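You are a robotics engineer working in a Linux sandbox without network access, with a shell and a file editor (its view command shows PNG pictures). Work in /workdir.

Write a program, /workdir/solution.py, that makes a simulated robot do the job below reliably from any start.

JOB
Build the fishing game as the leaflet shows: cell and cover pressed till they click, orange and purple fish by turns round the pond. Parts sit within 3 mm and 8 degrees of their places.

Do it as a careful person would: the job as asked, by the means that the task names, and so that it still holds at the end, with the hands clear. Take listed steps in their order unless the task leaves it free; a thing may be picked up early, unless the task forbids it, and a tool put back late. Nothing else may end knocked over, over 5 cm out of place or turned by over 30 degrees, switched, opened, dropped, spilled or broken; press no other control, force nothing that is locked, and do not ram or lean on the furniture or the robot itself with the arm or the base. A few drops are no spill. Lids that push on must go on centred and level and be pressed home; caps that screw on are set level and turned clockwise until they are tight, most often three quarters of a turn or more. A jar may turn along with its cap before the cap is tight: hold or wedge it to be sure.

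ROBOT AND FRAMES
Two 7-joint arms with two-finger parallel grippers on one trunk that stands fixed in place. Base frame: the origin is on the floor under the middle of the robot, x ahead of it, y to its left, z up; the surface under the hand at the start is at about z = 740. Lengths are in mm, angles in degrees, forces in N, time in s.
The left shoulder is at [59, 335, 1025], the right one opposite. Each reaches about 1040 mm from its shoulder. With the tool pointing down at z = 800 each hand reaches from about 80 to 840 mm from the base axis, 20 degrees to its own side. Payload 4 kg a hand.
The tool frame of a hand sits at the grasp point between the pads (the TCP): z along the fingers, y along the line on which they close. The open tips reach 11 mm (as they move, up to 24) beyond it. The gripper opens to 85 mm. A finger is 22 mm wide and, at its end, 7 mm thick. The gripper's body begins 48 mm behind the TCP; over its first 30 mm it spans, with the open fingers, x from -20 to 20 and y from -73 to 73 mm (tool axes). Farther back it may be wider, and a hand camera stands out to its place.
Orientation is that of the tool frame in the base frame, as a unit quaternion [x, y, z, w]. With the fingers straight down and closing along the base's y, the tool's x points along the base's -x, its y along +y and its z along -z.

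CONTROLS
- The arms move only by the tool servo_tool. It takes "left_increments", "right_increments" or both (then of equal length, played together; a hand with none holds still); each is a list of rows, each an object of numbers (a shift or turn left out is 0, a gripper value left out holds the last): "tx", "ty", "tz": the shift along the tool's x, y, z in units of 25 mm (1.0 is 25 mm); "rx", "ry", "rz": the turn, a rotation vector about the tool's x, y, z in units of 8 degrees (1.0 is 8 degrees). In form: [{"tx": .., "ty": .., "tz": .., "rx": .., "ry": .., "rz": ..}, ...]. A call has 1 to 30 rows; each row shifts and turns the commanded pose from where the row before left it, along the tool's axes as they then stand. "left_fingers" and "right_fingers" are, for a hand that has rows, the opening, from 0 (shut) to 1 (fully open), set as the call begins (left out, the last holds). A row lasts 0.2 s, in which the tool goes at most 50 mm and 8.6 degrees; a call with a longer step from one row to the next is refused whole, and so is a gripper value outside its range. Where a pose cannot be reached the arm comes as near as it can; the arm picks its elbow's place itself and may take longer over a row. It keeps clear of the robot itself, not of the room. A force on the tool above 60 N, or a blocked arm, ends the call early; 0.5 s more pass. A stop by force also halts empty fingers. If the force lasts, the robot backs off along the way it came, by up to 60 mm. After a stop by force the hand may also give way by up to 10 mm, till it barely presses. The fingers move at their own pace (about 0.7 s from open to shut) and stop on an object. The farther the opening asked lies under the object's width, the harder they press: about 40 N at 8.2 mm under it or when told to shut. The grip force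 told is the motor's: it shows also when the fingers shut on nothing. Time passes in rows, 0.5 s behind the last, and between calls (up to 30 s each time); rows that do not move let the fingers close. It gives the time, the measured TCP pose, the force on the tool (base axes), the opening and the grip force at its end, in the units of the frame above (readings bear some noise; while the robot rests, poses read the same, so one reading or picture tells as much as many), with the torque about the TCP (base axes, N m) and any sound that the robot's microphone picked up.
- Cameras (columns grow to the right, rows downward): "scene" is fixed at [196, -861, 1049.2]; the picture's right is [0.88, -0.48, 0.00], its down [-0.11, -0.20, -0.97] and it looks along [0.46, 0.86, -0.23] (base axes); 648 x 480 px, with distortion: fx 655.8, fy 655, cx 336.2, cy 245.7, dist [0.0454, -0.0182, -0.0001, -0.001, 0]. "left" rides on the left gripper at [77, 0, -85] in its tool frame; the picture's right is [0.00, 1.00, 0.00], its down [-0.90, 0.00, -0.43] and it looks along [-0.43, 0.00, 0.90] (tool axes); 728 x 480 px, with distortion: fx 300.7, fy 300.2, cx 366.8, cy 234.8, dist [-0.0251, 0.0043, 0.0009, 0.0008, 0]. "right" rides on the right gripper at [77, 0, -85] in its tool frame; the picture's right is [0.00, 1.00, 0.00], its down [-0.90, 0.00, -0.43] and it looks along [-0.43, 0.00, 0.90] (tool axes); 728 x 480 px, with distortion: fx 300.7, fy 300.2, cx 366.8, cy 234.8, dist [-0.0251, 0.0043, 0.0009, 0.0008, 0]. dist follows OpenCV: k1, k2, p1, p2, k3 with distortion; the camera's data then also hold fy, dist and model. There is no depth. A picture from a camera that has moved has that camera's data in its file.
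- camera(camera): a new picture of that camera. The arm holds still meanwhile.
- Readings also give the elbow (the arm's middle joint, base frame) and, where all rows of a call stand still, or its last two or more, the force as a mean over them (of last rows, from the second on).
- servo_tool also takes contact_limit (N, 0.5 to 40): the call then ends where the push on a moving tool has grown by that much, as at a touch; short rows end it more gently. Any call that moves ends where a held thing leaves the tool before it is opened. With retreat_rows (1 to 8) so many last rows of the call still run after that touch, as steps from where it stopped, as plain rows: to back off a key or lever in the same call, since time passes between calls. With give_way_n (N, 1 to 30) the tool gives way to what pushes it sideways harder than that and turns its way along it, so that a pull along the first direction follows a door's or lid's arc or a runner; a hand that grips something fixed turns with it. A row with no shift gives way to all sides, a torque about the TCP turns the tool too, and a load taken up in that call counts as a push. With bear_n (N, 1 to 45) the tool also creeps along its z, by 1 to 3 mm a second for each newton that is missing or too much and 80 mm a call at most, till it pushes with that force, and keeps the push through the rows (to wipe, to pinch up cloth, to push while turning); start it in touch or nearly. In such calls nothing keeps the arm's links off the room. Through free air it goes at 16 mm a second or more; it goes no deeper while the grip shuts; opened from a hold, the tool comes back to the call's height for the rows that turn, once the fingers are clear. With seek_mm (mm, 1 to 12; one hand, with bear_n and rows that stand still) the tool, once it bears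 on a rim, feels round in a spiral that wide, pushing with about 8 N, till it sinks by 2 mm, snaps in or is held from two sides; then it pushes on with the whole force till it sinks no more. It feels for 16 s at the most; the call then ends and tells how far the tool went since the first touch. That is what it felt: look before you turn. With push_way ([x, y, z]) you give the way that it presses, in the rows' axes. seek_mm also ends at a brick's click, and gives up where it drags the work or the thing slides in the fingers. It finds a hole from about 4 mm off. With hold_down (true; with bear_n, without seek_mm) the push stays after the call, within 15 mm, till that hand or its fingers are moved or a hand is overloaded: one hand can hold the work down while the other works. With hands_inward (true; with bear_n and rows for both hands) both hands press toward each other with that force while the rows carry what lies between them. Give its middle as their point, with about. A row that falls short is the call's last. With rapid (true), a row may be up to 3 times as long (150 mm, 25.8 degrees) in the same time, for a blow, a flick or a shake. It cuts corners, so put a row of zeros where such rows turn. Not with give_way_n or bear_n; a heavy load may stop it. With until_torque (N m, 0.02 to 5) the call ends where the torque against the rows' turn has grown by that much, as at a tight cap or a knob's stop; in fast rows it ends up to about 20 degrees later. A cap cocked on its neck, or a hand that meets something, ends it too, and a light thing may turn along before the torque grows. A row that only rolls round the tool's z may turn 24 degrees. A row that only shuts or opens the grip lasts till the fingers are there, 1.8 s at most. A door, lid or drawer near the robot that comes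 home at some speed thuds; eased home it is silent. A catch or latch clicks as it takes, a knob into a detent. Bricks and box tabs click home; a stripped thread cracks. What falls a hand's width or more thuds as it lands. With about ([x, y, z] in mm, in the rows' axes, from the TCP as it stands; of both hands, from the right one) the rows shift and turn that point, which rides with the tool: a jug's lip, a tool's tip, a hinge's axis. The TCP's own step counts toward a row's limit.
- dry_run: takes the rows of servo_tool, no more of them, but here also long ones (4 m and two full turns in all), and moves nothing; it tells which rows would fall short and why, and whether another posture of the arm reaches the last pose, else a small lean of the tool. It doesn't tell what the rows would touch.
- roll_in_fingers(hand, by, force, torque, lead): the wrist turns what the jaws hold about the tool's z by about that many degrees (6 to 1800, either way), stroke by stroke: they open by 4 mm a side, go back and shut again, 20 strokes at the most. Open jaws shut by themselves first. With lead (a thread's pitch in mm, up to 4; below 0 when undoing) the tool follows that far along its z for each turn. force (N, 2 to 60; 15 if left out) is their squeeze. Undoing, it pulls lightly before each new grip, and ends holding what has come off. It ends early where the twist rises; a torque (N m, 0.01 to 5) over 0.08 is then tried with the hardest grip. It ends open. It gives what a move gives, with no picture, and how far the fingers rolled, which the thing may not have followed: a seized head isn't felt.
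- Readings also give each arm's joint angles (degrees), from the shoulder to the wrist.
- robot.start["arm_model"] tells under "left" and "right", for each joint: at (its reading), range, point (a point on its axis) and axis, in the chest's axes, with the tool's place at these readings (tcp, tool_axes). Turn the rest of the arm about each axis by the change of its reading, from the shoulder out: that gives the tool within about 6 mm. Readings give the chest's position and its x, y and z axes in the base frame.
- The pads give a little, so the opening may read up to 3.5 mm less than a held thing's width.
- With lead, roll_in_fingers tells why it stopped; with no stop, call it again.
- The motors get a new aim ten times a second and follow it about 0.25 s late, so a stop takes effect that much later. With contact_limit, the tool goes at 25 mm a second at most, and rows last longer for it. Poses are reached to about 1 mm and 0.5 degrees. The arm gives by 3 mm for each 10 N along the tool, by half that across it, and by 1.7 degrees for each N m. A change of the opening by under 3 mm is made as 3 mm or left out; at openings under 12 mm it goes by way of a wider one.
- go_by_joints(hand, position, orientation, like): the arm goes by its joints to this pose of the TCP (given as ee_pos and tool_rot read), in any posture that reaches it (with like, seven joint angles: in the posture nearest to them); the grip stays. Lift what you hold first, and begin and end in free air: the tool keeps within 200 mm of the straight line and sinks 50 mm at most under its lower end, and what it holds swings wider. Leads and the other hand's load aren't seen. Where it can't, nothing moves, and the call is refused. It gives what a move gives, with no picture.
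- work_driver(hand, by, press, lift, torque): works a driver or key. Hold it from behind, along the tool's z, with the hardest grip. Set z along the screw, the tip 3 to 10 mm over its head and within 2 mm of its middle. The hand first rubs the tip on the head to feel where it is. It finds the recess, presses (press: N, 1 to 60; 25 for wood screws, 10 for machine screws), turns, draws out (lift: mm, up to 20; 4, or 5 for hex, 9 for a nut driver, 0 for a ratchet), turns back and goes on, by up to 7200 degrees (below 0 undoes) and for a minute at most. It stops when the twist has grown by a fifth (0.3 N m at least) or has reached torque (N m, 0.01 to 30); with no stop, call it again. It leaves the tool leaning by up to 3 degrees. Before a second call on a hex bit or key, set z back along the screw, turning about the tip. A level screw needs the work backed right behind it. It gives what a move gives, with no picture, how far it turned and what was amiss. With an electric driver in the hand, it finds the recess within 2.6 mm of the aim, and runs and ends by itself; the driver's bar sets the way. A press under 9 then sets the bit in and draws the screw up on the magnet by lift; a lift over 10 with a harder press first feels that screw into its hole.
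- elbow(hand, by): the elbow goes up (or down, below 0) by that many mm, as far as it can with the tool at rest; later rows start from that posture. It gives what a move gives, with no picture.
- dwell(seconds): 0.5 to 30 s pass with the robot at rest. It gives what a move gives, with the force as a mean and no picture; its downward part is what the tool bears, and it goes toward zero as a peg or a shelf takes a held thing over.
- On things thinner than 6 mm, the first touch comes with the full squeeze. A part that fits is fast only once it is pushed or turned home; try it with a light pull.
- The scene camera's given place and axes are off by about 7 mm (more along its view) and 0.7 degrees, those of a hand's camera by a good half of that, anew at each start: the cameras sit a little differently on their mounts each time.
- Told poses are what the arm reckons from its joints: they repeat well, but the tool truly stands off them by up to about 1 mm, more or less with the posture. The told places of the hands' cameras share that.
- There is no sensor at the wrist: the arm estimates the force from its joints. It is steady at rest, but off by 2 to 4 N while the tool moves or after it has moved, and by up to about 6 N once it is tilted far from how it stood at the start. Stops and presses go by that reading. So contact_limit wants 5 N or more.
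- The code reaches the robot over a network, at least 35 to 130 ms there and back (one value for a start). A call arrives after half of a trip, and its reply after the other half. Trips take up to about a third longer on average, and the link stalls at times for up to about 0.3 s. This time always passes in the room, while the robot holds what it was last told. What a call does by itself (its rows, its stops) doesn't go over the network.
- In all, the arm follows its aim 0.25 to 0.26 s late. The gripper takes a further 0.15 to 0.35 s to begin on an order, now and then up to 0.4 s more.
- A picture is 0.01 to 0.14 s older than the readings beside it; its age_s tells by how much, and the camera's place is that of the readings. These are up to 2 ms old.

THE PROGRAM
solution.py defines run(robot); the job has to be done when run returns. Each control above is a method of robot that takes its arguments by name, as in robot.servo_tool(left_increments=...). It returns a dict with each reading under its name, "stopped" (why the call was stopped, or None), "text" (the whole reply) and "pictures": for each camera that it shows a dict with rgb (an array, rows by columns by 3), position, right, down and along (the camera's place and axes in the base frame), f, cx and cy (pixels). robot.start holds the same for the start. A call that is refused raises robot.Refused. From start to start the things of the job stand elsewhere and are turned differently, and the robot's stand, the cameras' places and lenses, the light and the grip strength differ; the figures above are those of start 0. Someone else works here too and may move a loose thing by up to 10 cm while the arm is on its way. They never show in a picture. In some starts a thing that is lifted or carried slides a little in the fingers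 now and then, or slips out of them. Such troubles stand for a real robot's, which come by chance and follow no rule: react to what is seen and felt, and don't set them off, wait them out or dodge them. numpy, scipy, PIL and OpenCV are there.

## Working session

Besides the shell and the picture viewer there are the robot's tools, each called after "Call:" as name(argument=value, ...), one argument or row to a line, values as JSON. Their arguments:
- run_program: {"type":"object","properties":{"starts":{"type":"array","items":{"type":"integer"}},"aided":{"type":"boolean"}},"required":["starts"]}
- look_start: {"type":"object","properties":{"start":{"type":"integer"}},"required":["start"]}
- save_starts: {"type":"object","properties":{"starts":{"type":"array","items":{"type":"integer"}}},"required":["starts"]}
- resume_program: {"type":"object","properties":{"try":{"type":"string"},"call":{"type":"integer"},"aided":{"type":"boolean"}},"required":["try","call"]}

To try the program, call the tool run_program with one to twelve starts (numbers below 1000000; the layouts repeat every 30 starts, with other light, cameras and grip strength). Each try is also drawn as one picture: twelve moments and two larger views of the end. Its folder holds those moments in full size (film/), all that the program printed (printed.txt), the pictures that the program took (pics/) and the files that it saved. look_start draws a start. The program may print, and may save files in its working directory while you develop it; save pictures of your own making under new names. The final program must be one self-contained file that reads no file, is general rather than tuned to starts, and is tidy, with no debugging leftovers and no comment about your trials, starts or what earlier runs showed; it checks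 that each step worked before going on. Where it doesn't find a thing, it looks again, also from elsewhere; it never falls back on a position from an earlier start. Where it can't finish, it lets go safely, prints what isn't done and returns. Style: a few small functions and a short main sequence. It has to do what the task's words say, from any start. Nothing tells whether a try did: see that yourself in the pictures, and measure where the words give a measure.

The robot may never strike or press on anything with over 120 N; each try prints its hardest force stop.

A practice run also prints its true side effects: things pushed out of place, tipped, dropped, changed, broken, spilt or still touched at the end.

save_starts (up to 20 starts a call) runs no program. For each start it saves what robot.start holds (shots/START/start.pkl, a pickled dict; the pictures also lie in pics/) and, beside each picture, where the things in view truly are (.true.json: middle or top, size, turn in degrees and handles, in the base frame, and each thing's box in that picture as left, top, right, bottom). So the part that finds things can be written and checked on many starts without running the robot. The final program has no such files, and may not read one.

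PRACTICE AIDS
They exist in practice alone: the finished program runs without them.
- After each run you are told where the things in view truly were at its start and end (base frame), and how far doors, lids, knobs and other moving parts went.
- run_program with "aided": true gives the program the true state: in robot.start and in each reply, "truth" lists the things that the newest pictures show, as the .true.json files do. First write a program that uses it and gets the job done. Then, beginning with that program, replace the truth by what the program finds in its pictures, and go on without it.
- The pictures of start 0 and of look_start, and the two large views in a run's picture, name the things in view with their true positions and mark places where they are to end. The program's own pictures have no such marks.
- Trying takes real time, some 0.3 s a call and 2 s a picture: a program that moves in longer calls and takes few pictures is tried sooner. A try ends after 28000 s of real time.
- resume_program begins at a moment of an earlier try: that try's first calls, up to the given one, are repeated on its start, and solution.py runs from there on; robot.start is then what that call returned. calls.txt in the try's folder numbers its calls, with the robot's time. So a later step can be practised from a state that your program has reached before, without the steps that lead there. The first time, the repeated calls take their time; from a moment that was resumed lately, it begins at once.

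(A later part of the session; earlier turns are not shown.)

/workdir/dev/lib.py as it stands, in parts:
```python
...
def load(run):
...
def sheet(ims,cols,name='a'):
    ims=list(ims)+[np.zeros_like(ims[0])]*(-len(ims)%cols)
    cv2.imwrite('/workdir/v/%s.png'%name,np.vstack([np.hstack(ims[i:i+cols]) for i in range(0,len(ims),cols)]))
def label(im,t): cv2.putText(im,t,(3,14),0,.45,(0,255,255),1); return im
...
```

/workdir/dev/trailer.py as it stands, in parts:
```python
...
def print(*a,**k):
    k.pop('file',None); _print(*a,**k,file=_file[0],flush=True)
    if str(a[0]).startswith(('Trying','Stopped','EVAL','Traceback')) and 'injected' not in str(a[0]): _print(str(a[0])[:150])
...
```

```bash
cd /workdir/dev; cat p5_find.py trailer.py drops.py lib.py
```

```text
# ---------------------------------------------------------------- finding

MOUNT_SPREAD = (8, 8, 8, 0.4, 0.4, 0.4)


def mount_from_pads(shot):
    """Where the camera sits on the hand, from the open fingers in its picture."""
    pads, view = pad_faces(shot.gap), inv(NOMINAL_MOUNT)
    points, normals = visible_outline(shot, pads, pads.outlines[0][1], view, [])
    offsets = box(np.arange(-13, 14), np.arange(-13, 14), np.arange(-24, 25, 1.5))
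    pixels = shot.project(np.eye(4), apply(view, points[::5]) - offsets[:, None])
    inside, outside = (np.log(shot.read('any', pixels + side * normals[::5]) + 10) for side in (-2.5, 2.5))
    rough = NOMINAL_MOUNT @ shift(*offsets[abs(inside - outside).clip(0, 0.5).sum(axis=1).argmax()])
    x, _ = fit(lambda x: [(shot, pads, inv(rough @ twist(x)), [])], MOUNT_SPREAD, (4, 3, 2, 2))
    return rough @ twist(x)


def lattice(space, step):
    """A grid of points through a space, given by its three ranges."""
    spans = [np.arange(low, high + 0.1, step) for low, high in space]
    return box(*spans).reshape(*map(len, spans), 3)


def patches_like(shots, channel, radius, space, others):
    """Places in the space where a patch of that radius stands out in all shots, the clearest first."""
    grid, response = lattice(space, radius / 4), 1
    for shot in shots:
        pixels = shot.project(inv(shot.camera), grid)
        seen, values = shot.sees(pixels, others) * 1.0, shot.read(channel, pixels)
        near, far = (gaussian_filter(values * seen, blur) / (gaussian_filter(seen, blur) + 1e-6)
                     for blur in ((2, 2, 0), (5, 5, 0)))
        response = response * ((near - far).clip(0) * seen) ** (1 / len(shots))
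    peaks = (response == maximum_filter(response, 7)) & (response > 3)
    return grid[peaks][np.argsort(-response[peaks])]


def attitudes(part, most):
    """The ways in which a part can lie, up to that tilt."""
    return np.array([about(turn(z=way), turn(y=tilt)) @ turn(z=yaw) for tilt in range(0, most + 1, 20)
                     for way in np.linspace(0, 360, int(16 * np.sin(np.radians(tilt))) + 1, endpoint=False)
                     for yaw in np.arange(0, part.period or 1, 15)])


def slide_to_match(shots, part, poses, offsets):
    """Shifts each pose by the offset at which its outline matches best; gives (score, pose), the best first."""
    matches = []
    for pose in poses:
        scores = []
        for shot in shots:
            view = inv(shot.camera)
            probe = max(1.5, part.size / 27 * shot.focal[0] / (view @ pose)[2, 3])
            for channel, solids in part.outlines:
                outline = visible_outline(shot, part, solids, view @ pose, [])
                points, normals = (each[::1 + len(shots)] for each in outline)
                pixels = shot.project(view, apply(pose, points) + offsets[:, None])
                drop = shot.read(channel, pixels - probe * normals) - shot.read(channel, pixels + probe * normals)
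                scores.append(np.tanh((0.6 * abs(drop) if channel == 'any' else drop) / 25))
        score = np.hstack(scores).sum(axis=1) / max(20, np.hstack(scores).shape[1])
        matches.append((score.max(), shift(*offsets[score.argmax()]) @ pose))
    return best_first(matches)


def best_first(rated):
    return sorted(rated, key=lambda entry: entry[0], reverse=True)


def distinct(rated):
    """The (quality, pose) worth a closer look, one for each place, the best first."""
    rated = best_first(rated)
    return [(quality, pose) for k, (quality, pose) in enumerate(rated)
            if quality > 0.1 and all(apart(pose, better) > 12 for _, better in rated[:k])]


def judge(shots, part, guess, spread, others):
    """Refines a rough pose; gives how well the pictures bear it out, and the pose."""
    reaches = (14, 10, 7, 5, 3, 2, 2) if part.size > 60 else (6, 4, 3, 2, 2)
    pose, support = locate(shots, part, guess, spread, others, reaches)
    return support * min(1, *(colour_share(shot, part, pose, others) / 0.65 for shot in shots)), pose


def scan(shot, part, area, table, others):
    """The poses at which the part seems to stand in a picture from afar, the likeliest first."""
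    steps = np.arange(-4, 5) * part.size / 22
    guesses = []
    for channel, middle, radius in part.patches:
        for place in patches_like([shot], channel, radius, [*area, [table + middle[2]] * 2], others)[:20]:
            poses = shift(*place) @ attitudes(part, 0) @ inv(shift(*middle))
            score, pose = slide_to_match([shot], part, poses, box(steps, steps, [0]))[0]
            if score > 0.2 and colour_share(shot, part, pose, others) > 0.3:
                guesses.append((score, pose))
    judged = [(score, *judge([shot], part, guess, LEVEL, others)) for score, guess in best_first(guesses)[:7]]
    return distinct([(quality * np.sqrt(score), pose) for score, quality, pose in judged])


def rummage(shots, part, guess, table, others):
    """Tries the part in every attitude wherever two close pictures show its patches near the guess."""
    place, spread = apply(guess, part.middle), 30 + 0.6 * part.size
    space = [(place[0] - spread, place[0] + spread), (place[1] - spread, place[1] + spread), (table + 4, table + 62)]
    steps, away = np.arange(-3, 4) * part.size / 15, np.mean([shot.camera[:3, 2] for shot in shots], axis=0)
    offsets = np.vstack([box(steps, steps, [0]) + depth * away * part.size / 11 for depth in range(-2, 7)])
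    for channel, middle, radius in part.patches:
        for place in patches_like(shots, channel, radius, space, others)[:2]:
            poses = shift(*place) @ attitudes(part, part.topples) @ inv(shift(*middle))
            for _, pose in slide_to_match(shots, part, poses, offsets)[:6]:
                yield judge(shots, part, pose, FREE, others)


def levelled(part, pose):
    """The pose with its tilt taken out."""
    upright = Rotation.align_vectors([(0, 0, 1)], [pose[:3, 2]])[0].as_rotvec(degrees=True)
    return about(shift(*apply(pose, part.middle)), turn(*upright)) @ pose


def measure(shots, part, guess, table, others):
    """How well two close pictures bear out the part near the guess, and its pose. In doubt it counts as upright."""
    def likelihood(fitted):
        quality, pose = fitted
        sunk = apply(pose, part.points)[:, 2].min() < table - 3
        return quality - 0.04 * (tilt_of(pose) > 1) - 0.0007 * tilt_of(pose) - 0.001 * apart(pose, guess) - sunk

    def best_of(*fits):
        best = max(fits, key=likelihood)
        return max(best, judge(shots, part, levelled(part, best[1]), UPRIGHT, others), key=likelihood)

    best = best_of(judge(shots, part, guess, FREE, others), judge(shots, part, guess, UPRIGHT, others))
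    if likelihood(best) < 0.66:
        best = best_of(best, *rummage(shots, part, guess, table, others))
    return likelihood(best), facing(shots, best[1], others) if part in FISH else best[1]


def bare_spot(shot, table):
    """A place on the table, in easy reach, with nothing near it."""
    grid = lattice([(240, 720), (-600, 120), (table, table)], 2)[:, :, 0]
    pixels = shot.project(inv(shot.camera), grid)
    plain = gaussian_gradient_magnitude(np.log(shot.read('any', pixels) + 10), 1.5) < 0.015
    room = 2 * distance_transform_edt(np.pad(plain & shot.sees(pixels, []), 1))[1:-1, 1:-1]
    merit = room.clip(0, 130) - 0.1 * norm(grid[..., :2] - (430, -220), axis=-1)
    return shift(*grid.reshape(-1, 3)[merit.argmax()])


def in_fingers(shot, part, expected, width):
    """How well a picture bears out a held part, and its pose: it may have slid or turned between the pads."""
    model = replace(part, outlines=part.in_hand or part.outlines)
    pads = shot.tool @ shift(z=tip_reach(width) - 3)
    spin = 1 if part.period else 0.05
    pose, support = locate([shot], model, expected, (2, 0.4, 0.15, 0.3, 0.3, spin), (), (4, 3, 2, 2), pads)
    fits = [(support + 0.1, pose)]
    if support < 0.8:
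        yaws = range(-24, 25, 8) if part is DISC else [0]
        guesses = [about(pads, turn(y=tip) @ turn(z=yaw)) @ expected for tip in range(-30, 31, 10) for yaw in yaws]
        offsets = box(np.arange(-10, 11), [0], np.arange(-4, 15)) @ pads[:3, :3].T
        for _, guess in slide_to_match([shot], model, guesses, offsets)[:3]:
            pose, support = locate([shot], model, guess, (4, 0.4, 3, 1, 6, 4 * spin), (), (6, 4, 3, 2, 2), pads)
            fits.append((support - 0.012 * norm(apply(pose, part.middle) - apply(expected, part.middle)), pose))
    return best_first(fits)[0]


# ================= development only
import pickle, traceback
np.set_printoptions(precision=2, suppress=True, linewidth=170)
def P(pose): return np.r_[pose[:3,3], rotation_of(pose)]
def TP(pose): return np.r_[pose[:3,3], yaw_of(pose)]
_print=print; _file=[]
def print(*a,**k):
    k.pop('file',None); _print(*a,**k,file=_file[0],flush=True)
    if str(a[0]).startswith(('Trying','Stopped','EVAL','Traceback')) and 'injected' not in str(a[0]): _print(str(a[0])[:150])
LAST={}
def evaluate():
    out=[]; worst=0
    def add(name,t,tub,seat,mid,dyaw,period):
        T=shift(*tub['centre'][:2],740)@turn(z=tub['yaw'])@shift(-30); c=apply(inv(T),t['centre'])
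        seats=seat if isinstance(seat,list) else [seat]; s=min(seats,key=lambda s:norm(apply(s,mid)-c)); e=c-apply(s,mid)
        ey=wrap(t['yaw']+dyaw-tub['yaw']-yaw_of(s),period) if period else 0; tilt=0 if name=='cell' else t['tilt']
        bad=norm(e)>2.8 or abs(ey)>7 or tilt>6
        out.append(('BAD ' if bad else '')+f"{name[:3]} {norm(e):.1f}/{ey:.0f}/{tilt}"); return bad
    bad=0
    for part,mid,dyaw,period in ((MOTOR,(10.7,0,8),0,360),(GEAR,(0,0,7.5),0,0),(CELL,(0,0,7.3),90,180),(DISC,(0,0,14),0,60),(COVER,(0,0,9),0,360)):
        if part.name in LAST: bad+=add(part.name,*LAST[part.name],part.seat,mid,dyaw,period)
    tub=[t for t in STATE['truth'] if t['name']=='game tub']; n=0
    for t in STATE['truth']:
        for part,holes in ((ORANGE,HOLES[::2]),(PURPLE,HOLES[1::2])):
            if t['name']==part.name and tub: n+=1; bad+=add(part.name,t,tub[0],[DISC.seat@h@part.seat for h in holes],(0,0,15.7),-90,360)
    if LAST: print('EVAL '+('ok ' if not bad and n==6 else 'FAIL ')+' '.join(out))
LOG=[]; STATE={'truth':[], 'calls':0, 'stack':[]}
NAMES={'tub':'game tub','motor':'game motor','gear':'drive gear','cell':'red cell','disc':'pond disc','cover':'motor cover','orange fish':'orange fish','purple fish':'purple fish'}
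def truth_near(part,pose):
    c=[t for t in STATE['truth'] if t['name']==NAMES.get(part.name)]
    if not c: return ''
    t=min(c,key=lambda t:norm(np.array(t['centre'][:2])-pose[:2,3]))
    mid=apply(pose,{'tub':(30,0,14.3),'motor':(10.7,0,6.8),'gear':(0,0,6.3),'cell':(0,0,6.3),'disc':(0,0,13.3),'cover':(0,0,9.4)}.get(part.name,(0,0,14.5)))
    return f"truth-est {np.array(t['centre'])-mid} yaw {wrap(t['yaw']+{'cell':90,'orange fish':-90,'purple fish':-90}.get(part.name,0)-yaw_of(pose)):.0f} tilt {t['tilt']}/{tilt_of(pose):.0f}"
class Spy:
    def __init__(s,r): s.r=r; s.start=r.start; s.Refused=r.Refused
    def __getattr__(s,name):
        f=getattr(s.r,name)
        def call(**kw):
            out=f(**kw); STATE['calls']+=name!='dry_run'; STATE['time']=out.get('time',STATE.get('time'))
            if name=='camera':
                t=out.get('truth') or []; STATE['truth']=t['things'] if isinstance(t,dict) else t; STATE['picture']=out['pictures'].get('right')
                tub=[t for t in STATE['truth'] if t['name']=='game tub']
                for k,v in NAMES.items():
                    for t in STATE['truth']:
                        if t['name']==v and tub: LAST[k]=(t,tub[0])
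            if out.get('heard'): print('    HEARD',out['heard'],'call',STATE['calls'])
            if out.get('stopped') and 'as was asked' not in out['stopped']: print('    STOP',out['stopped'][:200],'call',STATE['calls'],STATE['stack'])
            return out
        return call
_shoot=Hand.shoot
def shoot(self):
    s=_shoot(self); s.index=len(LOG); b=STATE.get('bench')
    LOG.append(('/'.join(STATE['stack']),STATE['picture'],s.tool,s.gap,s.mount,STATE['truth'],b and b.load and (b.load.part.name,b.load.pose),b and b.tub)); return s
Hand.shoot=shoot
_locate=locate
def locate(shots,part,guess,*a,**k):
    p,s=_locate(shots,part,guess,*a,**k)
    if not {'scan','measure','in_fingers'}&set(STATE['stack']): print(f"    {'/'.join(STATE['stack'][1:])} #{shots[-1].index} {part.name} {s:.2f} moved {P(inv(guess)@p)}",truth_near(part,p))
    return p,s
def traced(name):
    f=globals()[name]
    def g(*a,**k):
        if a and isinstance(a[0],Bench): STATE['bench']=a[0]
        if name=='install': print(f"== {a[1].name} t={STATE['time']} call {STATE['calls']}")
        if name=='let_go' and a[0].load: h=a[0].hand; print('    let go at',P(inv(a[0].tub)@h.pose@a[0].load.pose),'F',h.reply['right_force'])
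        STATE['stack'].append(name)
        try: out=f(*a,**k)
        finally: STATE['stack'].pop()
        if name=='measure': print(f'    measure #{a[0][-1].index} {a[1].name} q={out[0]:.2f}',TP(out[1]),truth_near(a[1],out[1]),'RUMMAGED' if STATE.pop('rum',0) else '')
        if name=='rummage': STATE['rum']=1
        if name=='scan': print(f'    scan #{a[0].index}',[(round(float(q),2),*p[:2,3].astype(int).tolist()) for q,p in out])
        if name=='in_fingers': print(f'    in_fingers #{a[0].index} {out[0]:.2f} moved',P(inv(a[2])@out[1]),truth_near(a[1],out[1]))
        if name=='plan' and out[1] is not None: print(f'    plan cost {out[0]:.0f} goal',TP(out[1]),'tilt %.0f width %.0f'%(tilt_of(out[1]),out[2][2]),'leans %.0f %.0f'%tuple(tilt_of(p@out[2][1]@turn(y=180)) for p in (out[2][0],out[1])))
        if name=='find_spot': print('    spot',a[0].spot[:3,3])
        if name in('set_down','press','empty_hand'): print('   ',name,'done, call',STATE['calls'])
        if name=='calibrate': print('    mount',P(inv(NOMINAL_MOUNT)@a[0].hand.mount),'tub',TP(a[0].tub))
        if name=='pick': h=a[0].hand; print('    picked: tool yaw %.0f lean %.0f gap %.1f'%(heading(h.pose),tilt_of(h.pose@turn(y=180)),h.gap))
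        return out
    globals()[name]=g
for n in 'install calibrate find scan measure in_fingers rummage plan find_spot pick aim insert press track_tub let_go set_down empty_hand'.split():
    if n in globals(): traced(n)
_run=run
def run(robot):
    _file[:]=[open('log.txt','w')]; LOG.clear(); LAST.clear()
    try:
        _run(Spy(robot)); b=STATE['bench']; b.look(apply(b.tub,(35,0,10)),260,0)
    except Exception: print(traceback.format_exc()); _print(traceback.format_exc()[-300:])
    finally:
        evaluate()
        for i,e in enumerate(LOG):
            p=dict(e[1]); p['rgb']=cv2.imencode('.png',p['rgb'])[1]; LOG[i]=(e[0],p,*e[2:])
        pickle.dump(LOG,open('log.pkl','wb'))

import random
DROPS={'left':{}}
_go=Bench.go
def go(self,goal,gap=None):
    if self.load and STATE['stack'][-1]=='aim' and apart(goal,self.hand.pose)>30 and DROPS['left'].setdefault(len(self.fitted),int(RNG.random()<0.7))>0:
        DROPS['left'][len(self.fitted)]-=1
        hand=self.hand; servo=hand.servo
        def cut(rows,gap=None,**o):
            del hand.servo
            k=RNG.randrange(0,len(rows)-2) if RNG.random()<0.6 else RNG.randrange(0,3)
            if k: servo(rows[:k],gap,**o)
            at=hand.pose[:3,3].copy()
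            servo(rows[k:k+3]+[{}]*1,self.load.width+5); late=RNG.random()<0.5
            servo((rows[k+3:] if late else [])+[{}]*4,self.load.width-9)
            print('    INJECTED DROP at',at,'late' if late else '','call',STATE['calls']); return 'injected drop'
        hand.servo=cut
    return _go(self,goal,gap)
Bench.go=go
_run2=_run
def _run(robot):
    global RNG
    RNG=random.Random(int(robot.start['right_ee_pos'][0]*10)+SEED); DROPS['left'].clear(); _run2(robot)
SEED=1
import pickle,time,json,glob,sys,os
exec(''.join(open('/workdir/dev/'+f).read() for f in ['p1_geometry.py','p2_parts.py','p3_vision.py','p4_hand.py','p5_find.py','p6_build.py','dbg_draw.py']))
np.set_printoptions(precision=2, suppress=True, linewidth=170)
def P(pose): return np.r_[pose[:3,3], rotation_of(pose)]
def TP(pose): return np.r_[pose[:3,3], yaw_of(pose)]
def load(run):
    f=glob.glob('/workdir/runs/%s*/log.pkl'%run)[0]
    L=pickle.load(open(f,'rb'))
    class Lazy:
        def __len__(s): return len(L)
        def __getitem__(s,i):
            e=L[i]; p=dict(e[1])
            if p['rgb'].ndim<3: p['rgb']=cv2.imdecode(p['rgb'],1)
            return (e[0],Shot(p,e[2],e[3],e[4]),*e[5:])
        raw=L
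    return Lazy()
def crop(shot,point,half=60,z=4,items=()):
    im=overlay(shot,items,z); u,v=(shot.project(inv(shot.camera),[point])[0]*z).astype(int)
    im=cv2.copyMakeBorder(im,*[half*z]*4,cv2.BORDER_CONSTANT); u=np.clip(u,0,im.shape[1]-2*half*z); v=np.clip(v,0,im.shape[0]-2*half*z)
    return im[v:v+2*half*z,u:u+2*half*z].copy()
def sheet(ims,cols,name='a'):
    ims=list(ims)+[np.zeros_like(ims[0])]*(-len(ims)%cols)
    cv2.imwrite('/workdir/v/%s.png'%name,np.vstack([np.hstack(ims[i:i+cols]) for i in range(0,len(ims),cols)]))
def label(im,t): cv2.putText(im,t,(3,14),0,.45,(0,255,255),1); return im
NAMES={'tub':'game tub','motor':'game motor','gear':'drive gear','cell':'red cell','disc':'pond disc','cover':'motor cover','orange fish':'orange fish','purple fish':'purple fish'}
def true_poses(part,things):
    return [shift(*th['centre'][:2],th['foot_top_z'][0]+.7)@turn(z=th['yaw'])@{'tub':shift(-30),'motor':shift(-10.7),'cell':turn(z=90)}.get(part.name,turn(z=-90) if 'fish' in part.name else np.eye(4)) for th in things if th['name']==NAMES[part.name]]
def start_shot(k,side='right'):
    st=pickle.load(open(f'/workdir/shots/{k}/start.pkl','rb'))
    class R: start=st; camera=staticmethod(lambda camera: st)
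    h=Hand(R,side); s=h.shoot(); s.mount,_=mount_from_pads(s)
    return s,json.load(open(f'/workdir/shots/{k}/pics/000_{side}.true.json'))['things']
```

```bash
cd /workdir/runs/017_start6; grep -n "==\|INJ\|Trying\|Stopped\|EVAL" log.txt | cut -c1-130 | tail -60
```

```text
48:Trying again: injected drop.
64:== disc t=279.9 call 145
76:== cover t=325.0 call 171
82:    INJECTED DROP at [ 689.8 -250.3  801.9]  call 187
83:Trying again: injected drop.
99:== orange fish t=412.7 call 222
105:    INJECTED DROP at [641.1  57.  829.4]  call 238
106:Trying again: injected drop.
118:== orange fish t=482.5 call 261
124:    INJECTED DROP at [724.   92.2 800.6]  call 276
125:Trying again: injected drop.
131:Trying again: the fingers did not close on the orange fish.
136:Trying again: the fingers did not get down to the orange fish.
158:Trying again: the orange fish does not go into its seat.
185:Trying again: the orange fish does not go into its seat.
187:Trying again: stopped in row 13 (right hand): the held thing left the tool; the commanded pose is now the measured one.
194:Trying again: stopped in row 6 (right hand): the held thing left the tool; the commanded pose is now the measured one.
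216:Trying again: the orange fish does not go into its seat.
241:Trying again: the orange fish does not go into its seat.
266:Trying again: the orange fish does not go into its seat.
291:Trying again: the orange fish does not go into its seat.
316:Trying again: the orange fish does not go into its seat.
352:== orange fish t=1252.8 call 794
366:Trying again: the fingers did not get down to the orange fish.
373:Trying again: the fingers did not get down to the orange fish.
380:Trying again: the fingers did not get down to the orange fish.
387:Trying again: the fingers did not get down to the orange fish.
394:Trying again: the fingers did not get down to the orange fish.
400:Trying again: the fingers did not get down to the orange fish.
406:Trying again: the fingers did not get down to the orange fish.
412:Trying again: the fingers did not get down to the orange fish.
418:Trying again: the fingers did not get down to the orange fish.
424:Trying again: the fingers did not get down to the orange fish.
438:    INJECTED DROP at [ 433.  -451.5  811.9] late call 959
439:Trying again: injected drop.
455:== purple fish t=1687.0 call 996
462:    INJECTED DROP at [621.6 -62.5 829. ] late call 1014
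463:Trying again: injected drop.
477:== purple fish t=1774.2 call 1043
505:    INJECTED DROP at [ 430.2 -369.6  829.8]  call 1110
506:Trying again: injected drop.
517:== purple fish t=1957.3 call 1133
526:Trying again: the purple fish is nowhere to be seen.
536:Trying again: the purple fish is nowhere to be seen.
546:Trying again: the purple fish is nowhere to be seen.
556:Trying again: the purple fish is nowhere to be seen.
566:Trying again: the purple fish is nowhere to be seen.
576:Trying again: the purple fish is nowhere to be seen.
586:Trying again: the purple fish is nowhere to be seen.
596:Trying again: the purple fish is nowhere to be seen.
606:Trying again: the purple fish is nowhere to be seen.
616:Trying again: the purple fish is nowhere to be seen.
626:Trying again: the purple fish is nowhere to be seen.
636:Trying again: the purple fish is nowhere to be seen.
646:Trying again: the purple fish is nowhere to be seen.
656:Trying again: the purple fish is nowhere to be seen.
666:Trying again: the purple fish is nowhere to be seen.
676:Trying again: the purple fish is nowhere to be seen.
677:Stopped: the purple fish is nowhere to be seen. Not fitted: purple fish.
679:EVAL FAIL mot 0.9/0/0 gea 0.0/0/0 cel 1.0/-1/0 dis 0.0/0/0 cov 1.1/0/0 ora 0.1/1/0 pur 0.0/0/0 ora 0.0/-1/0 BAD pur 23.9/-122/
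```

```bash
cd /workdir/runs/017_start9; grep -n "==\|INJ\|Trying\|Stopped\|EVAL" log.txt | cut -c1-130 | tail -40
```

```text
12:Trying again: injected drop.
26:== gear t=132.1 call 63
32:    INJECTED DROP at [ 451.8 -260.4  805. ] late call 79
33:Trying again: injected drop.
47:== cell t=207.6 call 108
53:    INJECTED DROP at [ 474.1 -313.7  800.4]  call 124
54:Trying again: injected drop.
70:== disc t=295.5 call 158
77:    INJECTED DROP at [ 587.9 -112.3  822.8] late call 176
78:Trying again: injected drop.
82:== cover t=334.3 call 181
98:== orange fish t=395.4 call 218
104:    INJECTED DROP at [722.8 133.7 830.8] late call 234
105:Trying again: injected drop.
119:== orange fish t=474.8 call 263
125:    INJECTED DROP at [695.2   4.  829. ] late call 279
126:Trying again: injected drop.
162:== orange fish t=653.7 call 358
195:== purple fish t=811.2 call 434
201:    INJECTED DROP at [629.8 -76.1 828.6] late call 450
202:Trying again: injected drop.
216:== purple fish t=893.9 call 479
227:== purple fish t=934.2 call 503
236:Trying again: the purple fish is nowhere to be seen.
246:Trying again: the purple fish is nowhere to be seen.
262:Trying again: the purple fish is nowhere to be seen.
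276:Trying again: the purple fish is nowhere to be seen.
290:Trying again: the purple fish is nowhere to be seen.
304:Trying again: the purple fish is nowhere to be seen.
318:Trying again: the purple fish is nowhere to be seen.
329:Trying again: the purple fish is no longer where it was.
338:Trying again: the purple fish is no longer where it was.
361:Trying again: the purple fish is nowhere to be seen.
373:Trying again: the purple fish is nowhere to be seen.
385:Trying again: the purple fish is nowhere to be seen.
392:Trying again: the fingers did not close on the purple fish.
404:Trying again: the purple fish is nowhere to be seen.
416:Trying again: the purple fish is nowhere to be seen.
417:Stopped: the purple fish is nowhere to be seen. Not fitted: purple fish.
419:EVAL FAIL mot 1.0/0/0 gea 0.4/0/0 cel 1.0/0/0 dis 0.1/4/0 cov 0.6/0/0 BAD ora 2.8/2/0 BAD pur 8.2/45/84 BAD ora 3.2/5/0 BAD pu
```

```bash
cd /workdir/runs/017_start6; sed -n '124,160p;352,380p;424,440p;477,540p' log.txt | cut -c1-190
```

```text
    INJECTED DROP at [724.   92.2 800.6]  call 276
Trying again: injected drop.
    empty_hand done, call 277
    measure #77 orange fish q=0.68 [728.14  99.35 747.92 173.92] truth-est [ 0.34 -0.37  0.2 ] yaw 1 tilt 34/35 RUMMAGED
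    plan cost 67 goal [584.05 -98.45 745.97 -90.06] tilt 0 width 24 leans 22 28
    pick #78 orange fish 0.82 moved [-0.09  0.23  0.17 -0.   -0.   -0.  ] truth-est [ 0.22 -0.09  0.19] yaw 1 tilt 34/35
    let go at [-157.28  145.41    8.16  -37.76    7.73  -87.57] F [-3.0, -3.9, 16.1]
Trying again: the fingers did not close on the orange fish.
    empty_hand done, call 290
    measure #80 orange fish q=0.79 [727.39  98.56 747.89 178.25] truth-est [ 0.62 -0.88  1.19] yaw 1 tilt 33/35 
    plan cost 85 goal [584.05 -98.45 745.97 -90.06] tilt 0 width 24 leans 32 30
    pick #81 orange fish 0.85 moved [-0.45 -0.23  0.09  0.   -0.   -0.  ] truth-est [ 0.17 -1.13  1.2 ] yaw 1 tilt 33/35
Trying again: the fingers did not get down to the orange fish.
    empty_hand done, call 300
    measure #83 orange fish q=0.81 [727.27  98.73 748.29 179.48] truth-est [ 0.74 -0.05  0.79] yaw -0 tilt 33/35 
    plan cost 85 goal [584.05 -98.45 745.97 -90.06] tilt 0 width 24 leans 26 30
    pick #84 orange fish 0.81 moved [-0.04  0.07  0.04 -0.   -0.    0.  ] truth-est [0.69 0.02 0.8 ] yaw -0 tilt 33/35
    picked: tool yaw 179 lean 26 gap 24.8
    in_fingers #85 0.88 moved [ 0.34  0.19  4.56 -0.77  1.38  0.43] truth-est [-0.46 -0.73 -1.88] yaw 4 tilt 9/2
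    insert/aim/track_tub #85 tub 1.00 moved [ 0.23  0.29  0.3   0.    0.01 -1.32] truth-est [ 0.34  0.72 -0.33] yaw 1 tilt 0/0
    in_fingers #86 1.04 moved [ 0.03  0.04 -0.02 -0.04  0.01  0.02] truth-est [-0.79 -0.38 -1.98] yaw 3 tilt 8/1
    insert/aim/track_tub #86 tub 1.00 moved [-0.03 -0.02  0.22  0.    0.    0.46] truth-est [ 0.12  0.7  -0.54] yaw 1 tilt 0/0
    in_fingers #87 1.02 moved [-0.03 -0.04  0.01 -0.05  0.01  0.02] truth-est [-0.62 -0.6  -1.69] yaw 4 tilt 7/1
    insert/aim/track_tub #87 tub 1.00 moved [ 0.02  0.05 -0.19  0.   -0.    0.4 ] truth-est [-0.14  0.72 -0.35] yaw 1 tilt 0/0
    in_fingers #88 1.07 moved [-0.02 -0.09  0.02 -0.05  0.02  0.02] truth-est [-1.03 -0.64 -1.61] yaw 3 tilt 7/1
    insert/aim/track_tub #88 tub 1.00 moved [ 0.    0.26  0.17  0.    0.   -2.35] truth-est [ 0.83  0.69 -0.53] yaw 3 tilt 0/0
    in_fingers #89 1.00 moved [ 0.    0.04 -0.   -0.04  0.02  0.02] truth-est [-0.69  0.19 -1.87] yaw 4 tilt 7/1
    insert/aim/track_tub #89 tub 1.00 moved [ 0.04 -0.    0.09  0.    0.   -1.41] truth-est [ 1.57  0.68 -0.62] yaw 4 tilt 0/0
    in_fingers #90 1.04 moved [-0.02 -0.06  0.01 -0.04 -0.    0.02] truth-est [-1.04  0.14 -1.97] yaw 3 tilt 7/0
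    insert/aim/track_tub #90 tub 1.00 moved [ 0.04  0.01 -0.08  0.   -0.   -0.79] truth-est [ 1.98  0.69 -0.54] yaw 5 tilt 0/0
    in_fingers #91 1.07 moved [ 0.01 -0.05 -0.   -0.04  0.02  0.02] truth-est [-0.67  0.1  -1.66] yaw 4 tilt 7/0
    insert/aim/track_tub #91 tub 1.00 moved [-0.01 -0.17 -0.13  0.   -0.   -0.65] truth-est [ 2.48  0.63 -0.42] yaw 6 tilt 0/0
    in_fingers #92 1.03 moved [-0.    0.01 -0.01 -0.04 -0.    0.02] truth-est [-1.   -0.07 -1.75] yaw 4 tilt 7/0
    insert/aim/track_tub #92 tub 1.00 moved [ 0.8   0.11  0.1   0.    0.   -0.26] truth-est [ 2.58  0.42 -0.52] yaw 6 tilt 0/0
Trying again: the orange fish does not go into its seat.
    in_fingers #93 0.97 moved [-0.12 -0.06  0.04 -0.07 -0.03  0.03] truth-est [-1.24 -0.61 -1.79] yaw 4 tilt 7/0
    let go at [ 395.12 -131.15    3.63    0.13    0.11    0.38] F [0.7, -0.3, 0.0]
== orange fish t=1252.8 call 794
    scan #186 [(0.34, 730, 48)]
    scan #187 []
    scan #188 [(0.24, 745, 61)]
    scan #189 [(0.25, 739, 50)]
    scan #190 []
    scan #191 []
    scan #192 []
    scan #193 [(0.42, 735, 50)]
    measure #195 orange fish q=0.77 [ 726.6    54.53  748.2  -165.31] truth-est [ 0.65 -0.44  0.01] yaw 0 tilt 34/36 RUMMAGED
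    plan cost 1185 goal [623.24 -34.1  746.59  29.73] tilt 0 width 24 leans 23 30
    spot [ 408.   -432.    740.99]
    plan cost 177 goal [ 408.   -432.    740.99 -150.  ] tilt 0 width 24 leans 16 35
    pick #197 orange fish 0.86 moved [-0.01  0.39  0.25  0.   -0.    0.  ] truth-est [ 0.44 -0.03  0.01] yaw 0 tilt 34/36
Trying again: the fingers did not get down to the orange fish.
    empty_hand done, call 821
    measure #199 orange fish q=0.82 [ 726.72   54.27  748.17 -166.25] truth-est [ 0.61 -0.17  0.01] yaw 1 tilt 34/35 
    plan cost 1181 goal [623.24 -34.1  746.59  29.73] tilt 0 width 24 leans 23 28
    spot [ 436.   -450.    740.99]
    plan cost 179 goal [ 436.   -450.    740.99  180.  ] tilt 0 width 24 leans 30 30
    pick #201 orange fish 0.84 moved [-0.56  0.09  0.27  0.   -0.   -0.  ] truth-est [-0.02 -0.22  0.01] yaw 1 tilt 34/35
Trying again: the fingers did not get down to the orange fish.
    empty_hand done, call 832
    measure #203 orange fish q=0.76 [ 726.61   54.34  748.47 -165.29] truth-est [ 0.72 -0.24 -0.29] yaw 0 tilt 34/35 
    plan cost 1181 goal [623.24 -34.1  746.59  29.73] tilt 0 width 24 leans 23 28
    spot [ 408.   -434.    740.99]
    plan cost 178 goal [ 408.   -434.    740.99   60.  ] tilt 0 width 24 leans 16 35
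    pick #205 orange fish 0.74 moved [-0.4   0.43  0.41 -0.    0.   -0.  ] truth-est [ 0.09  0.1  -0.29] yaw 0 tilt 34/35
Trying again: the fingers did not get down to the orange fish.
Trying again: the fingers did not get down to the orange fish.
    empty_hand done, call 925
    measure #235 orange fish q=0.67 [ 726.73   52.58  748.05 -167.75] truth-est [ 0.   -0.04  0.05] yaw 1 tilt 34/35 
    spot [ 432.   -452.    740.99]
    plan cost 496 goal [ 432.   -452.    740.99 -150.  ] tilt 0 width 24 leans 12 45
    pick #237 orange fish 0.86 moved [-0.1   0.16  0.12  0.   -0.   -0.  ] truth-est [-0.18  0.09  0.03] yaw 1 tilt 34/35
    picked: tool yaw 12 lean 12 gap 23.9
    in_fingers #238 0.90 moved [-0.17  0.01  0.13  0.01  0.09 -0.01] truth-est [-0.52 -0.79 -0.19] yaw 1 tilt 1/0
    let go at [ 396.68 -150.36    1.53    0.12   -0.29  -59.39] F [1.2, 0.1, 0.6]
    set_down done, call 944
    measure #240 orange fish q=0.90 [ 432.44 -451.58  739.52 -147.77] truth-est [ 0.56 -0.41  0.98] yaw -0 tilt 0/0 
    plan cost 4 goal [623.24 -34.1  746.59  29.73] tilt 0 width 24 leans 0 0
    pick #241 orange fish 0.83 moved [-0.16  0.02  0.03 -0.    0.    0.  ] truth-est [ 0.42 -0.48  0.96] yaw -0 tilt 0/0
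    picked: tool yaw -73 lean 0 gap 23.6
    INJECTED DROP at [ 433.  -451.5  811.9] late call 959
Trying again: injected drop.
    empty_hand done, call 960
== purple fish t=1774.2 call 1043
    scan #267 [(0.25, 619, 39)]
    scan #268 [(0.23, 622, 45)]
    scan #269 [(0.27, 621, 36)]
    scan #270 []
    scan #271 [(0.35, 621, 30)]
    scan #272 []
    scan #273 []
    scan #274 []
    measure #276 purple fish q=0.77 [ 622.38   18.34  751.75 -101.24] truth-est [-0.22  0.18  0.47] yaw 8 tilt 90/91 RUMMAGED
    spot [ 406.   -424.    740.99]
    plan cost 390 goal [ 402.15 -439.01  752.84  -59.39] tilt 90 width 24 leans 6 0
    pick #278 purple fish 0.90 moved [-0.35 -0.05 -0.12  0.01 -0.05 -0.  ] truth-est [0.15 0.28 0.45] yaw 8 tilt 90/91
    picked: tool yaw 87 lean 6 gap 23.9
    in_fingers #279 0.98 moved [-0.03  0.04  0.21 -0.04 -0.    0.  ] truth-est [-0.06  0.8   0.16] yaw -126 tilt 89/90
    let go at [ 384.72 -179.95   12.19  -75.23  -59.17   58.86] F [-0.5, 0.4, 0.9]
    set_down done, call 1078
    measure #281 purple fish q=0.82 [ 401.46 -439.3   752.21 -102.88] truth-est [ 0.01  1.24 -0.27] yaw -1 tilt 90/90 
    plan cost 236 goal [ 406.   -424.    740.99  120.  ] tilt 0 width 24 leans 40 50
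    pick #282 purple fish 0.86 moved [ 0.04  0.03  0.48  0.2  -1.13  0.  ] truth-est [ 0.13  0.72 -0.24] yaw -2 tilt 90/90
    picked: tool yaw -103 lean 40 gap 23.9
    in_fingers #283 0.89 moved [ 0.11  0.18  0.11  0.08  0.   -0.02] truth-est [-0.06 -0.22  1.29] yaw -1 tilt 1/0
    let go at [ 369.04 -177.52    1.36    0.3    -0.31 -149.79] F [0.4, 0.6, 0.2]
    set_down done, call 1096
    measure #285 purple fish q=0.90 [ 405.37 -423.91  739.92  119.93] truth-est [ 0.42 -0.11  0.58] yaw -1 tilt 0/1 
    plan cost 3 goal [585.28 -11.64 746.74  89.69] tilt 0 width 24 leans 1 0
    pick #286 purple fish 0.82 moved [-0.29  0.14 -0.03 -0.   -0.   -0.  ] truth-est [0.39 0.21 0.61] yaw -1 tilt 0/1
    picked: tool yaw 45 lean 1 gap 23.6
    INJECTED DROP at [ 430.2 -369.6  829.8]  call 1110
Trying again: injected drop.
    empty_hand done, call 1111
    measure #288 purple fish q=0.82 [ 442.01 -342.84  739.82  127.95] truth-est [-0.01 -0.16  0.68] yaw 0 tilt 0/0 RUMMAGED
    plan cost 2 goal [585.28 -11.64 746.74  89.69] tilt 0 width 24 leans 0 0
    pick #289 purple fish 0.82 moved [ 0.08 -0.37 -0.01  0.   -0.    0.  ] truth-est [-0.26 -0.44  0.69] yaw 0 tilt 0/0
    picked: tool yaw 53 lean 0 gap 23.6
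    in_fingers #290 1.07 moved [-0.1   0.29 -0.04 -0.   -0.02 -0.  ] truth-est [ 0.33 -0.21  1.42] yaw 1 tilt 1/1
    insert/aim/track_tub #290 tub 1.00 moved [ 0.32  0.02 -0.29  0.   -0.    0.05] truth-est [ 0.09 -0.   -0.08] yaw 0 tilt 0/0
    let go at [-44.48   0.32   4.33   0.21   0.03 179.79] F [-1.2, -1.4, 4.1]
    measure #292 purple fish q=0.83 [585.5  -11.18 745.79  89.24] truth-est [-0.47 -0.69  0.71] yaw 1 tilt 0/1 
    find/track_tub #292 tub 0.95 moved [-0.04  0.19 -0.12 -0.   -0.01 -0.  ] truth-est [-0.09 -0.04  0.03] yaw 0 tilt 0/0
== purple fish t=1957.3 call 1133
    scan #293 []
    scan #294 []
    scan #295 []
    scan #296 []
    scan #297 []
    scan #298 []
    scan #299 []
    scan #300 []
Trying again: the purple fish is nowhere to be seen.
    empty_hand done, call 1150
    scan #301 []
    scan #302 []
    scan #303 []
    scan #304 []
    scan #305 []
    scan #306 []
    scan #307 []
    scan #308 []
Trying again: the purple fish is nowhere to be seen.
    empty_hand done, call 1167
    scan #309 []
    scan #310 []
    scan #311 []
```

```bash
cd /workdir/dev; cat > t22.py <<'E'
from lib import *
L=load(sys.argv[1]); ims=[]
for i in map(int,sys.argv[2:]):
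    e=L[i]; ims.append(label(cv2.cvtColor(e[1].rgb,cv2.COLOR_RGB2BGR),str(i)))
    print(i,[(t['name'][:3],t['centre'],t['tilt']) for t in e[2] if 'fish' in t['name']])
sheet(ims,2)
E
python t22.py 017_start6 72 77 195 294
```

```text
72 [('ora', [546.0, -32.0, 761.0], 0), ('pur', [730.0, 8.0, 759.0], 0), ('ora', [730.0, 96.0, 759.0], 0), ('pur', [730.0, -36.0, 759.0], 0), ('ora', [730.0, 52.0, 759.0], 0), ('pur', [730.0, -80.0, 759.0], 0), ('fis', [887.0, -132.0, 873.0], 0)]
77 [('ora', [546.0, -32.0, 761.0], 0), ('pur', [730.0, 8.0, 759.0], 0), ('ora', [733.0, 92.0, 760.0], 34), ('pur', [730.0, -36.0, 759.0], 0), ('ora', [730.0, 52.0, 759.0], 0), ('pur', [730.0, -80.0, 759.0], 0), ('fis', [887.0, -132.0, 873.0], 0)]
195 [('ora', [547.0, -33.0, 761.0], 0), ('pur', [730.0, 8.0, 759.0], 0), ('ora', [585.0, -100.0, 761.0], 0), ('pur', [730.0, -36.0, 759.0], 0), ('ora', [734.0, 49.0, 760.0], 34), ('pur', [730.0, -80.0, 759.0], 0), ('fis', [887.0, -132.0, 873.0], 0)]
294 [('ora', [547.0, -34.0, 761.0], 0), ('pur', [585.0, -12.0, 761.0], 0), ('ora', [585.0, -100.0, 761.0], 0), ('pur', [610.0, -62.0, 773.0], 0), ('ora', [624.0, -34.0, 761.0], 0), ('pur', [548.0, -78.0, 761.0], 0), ('fis', [887.0, -132.0, 873.0], 0)]
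```

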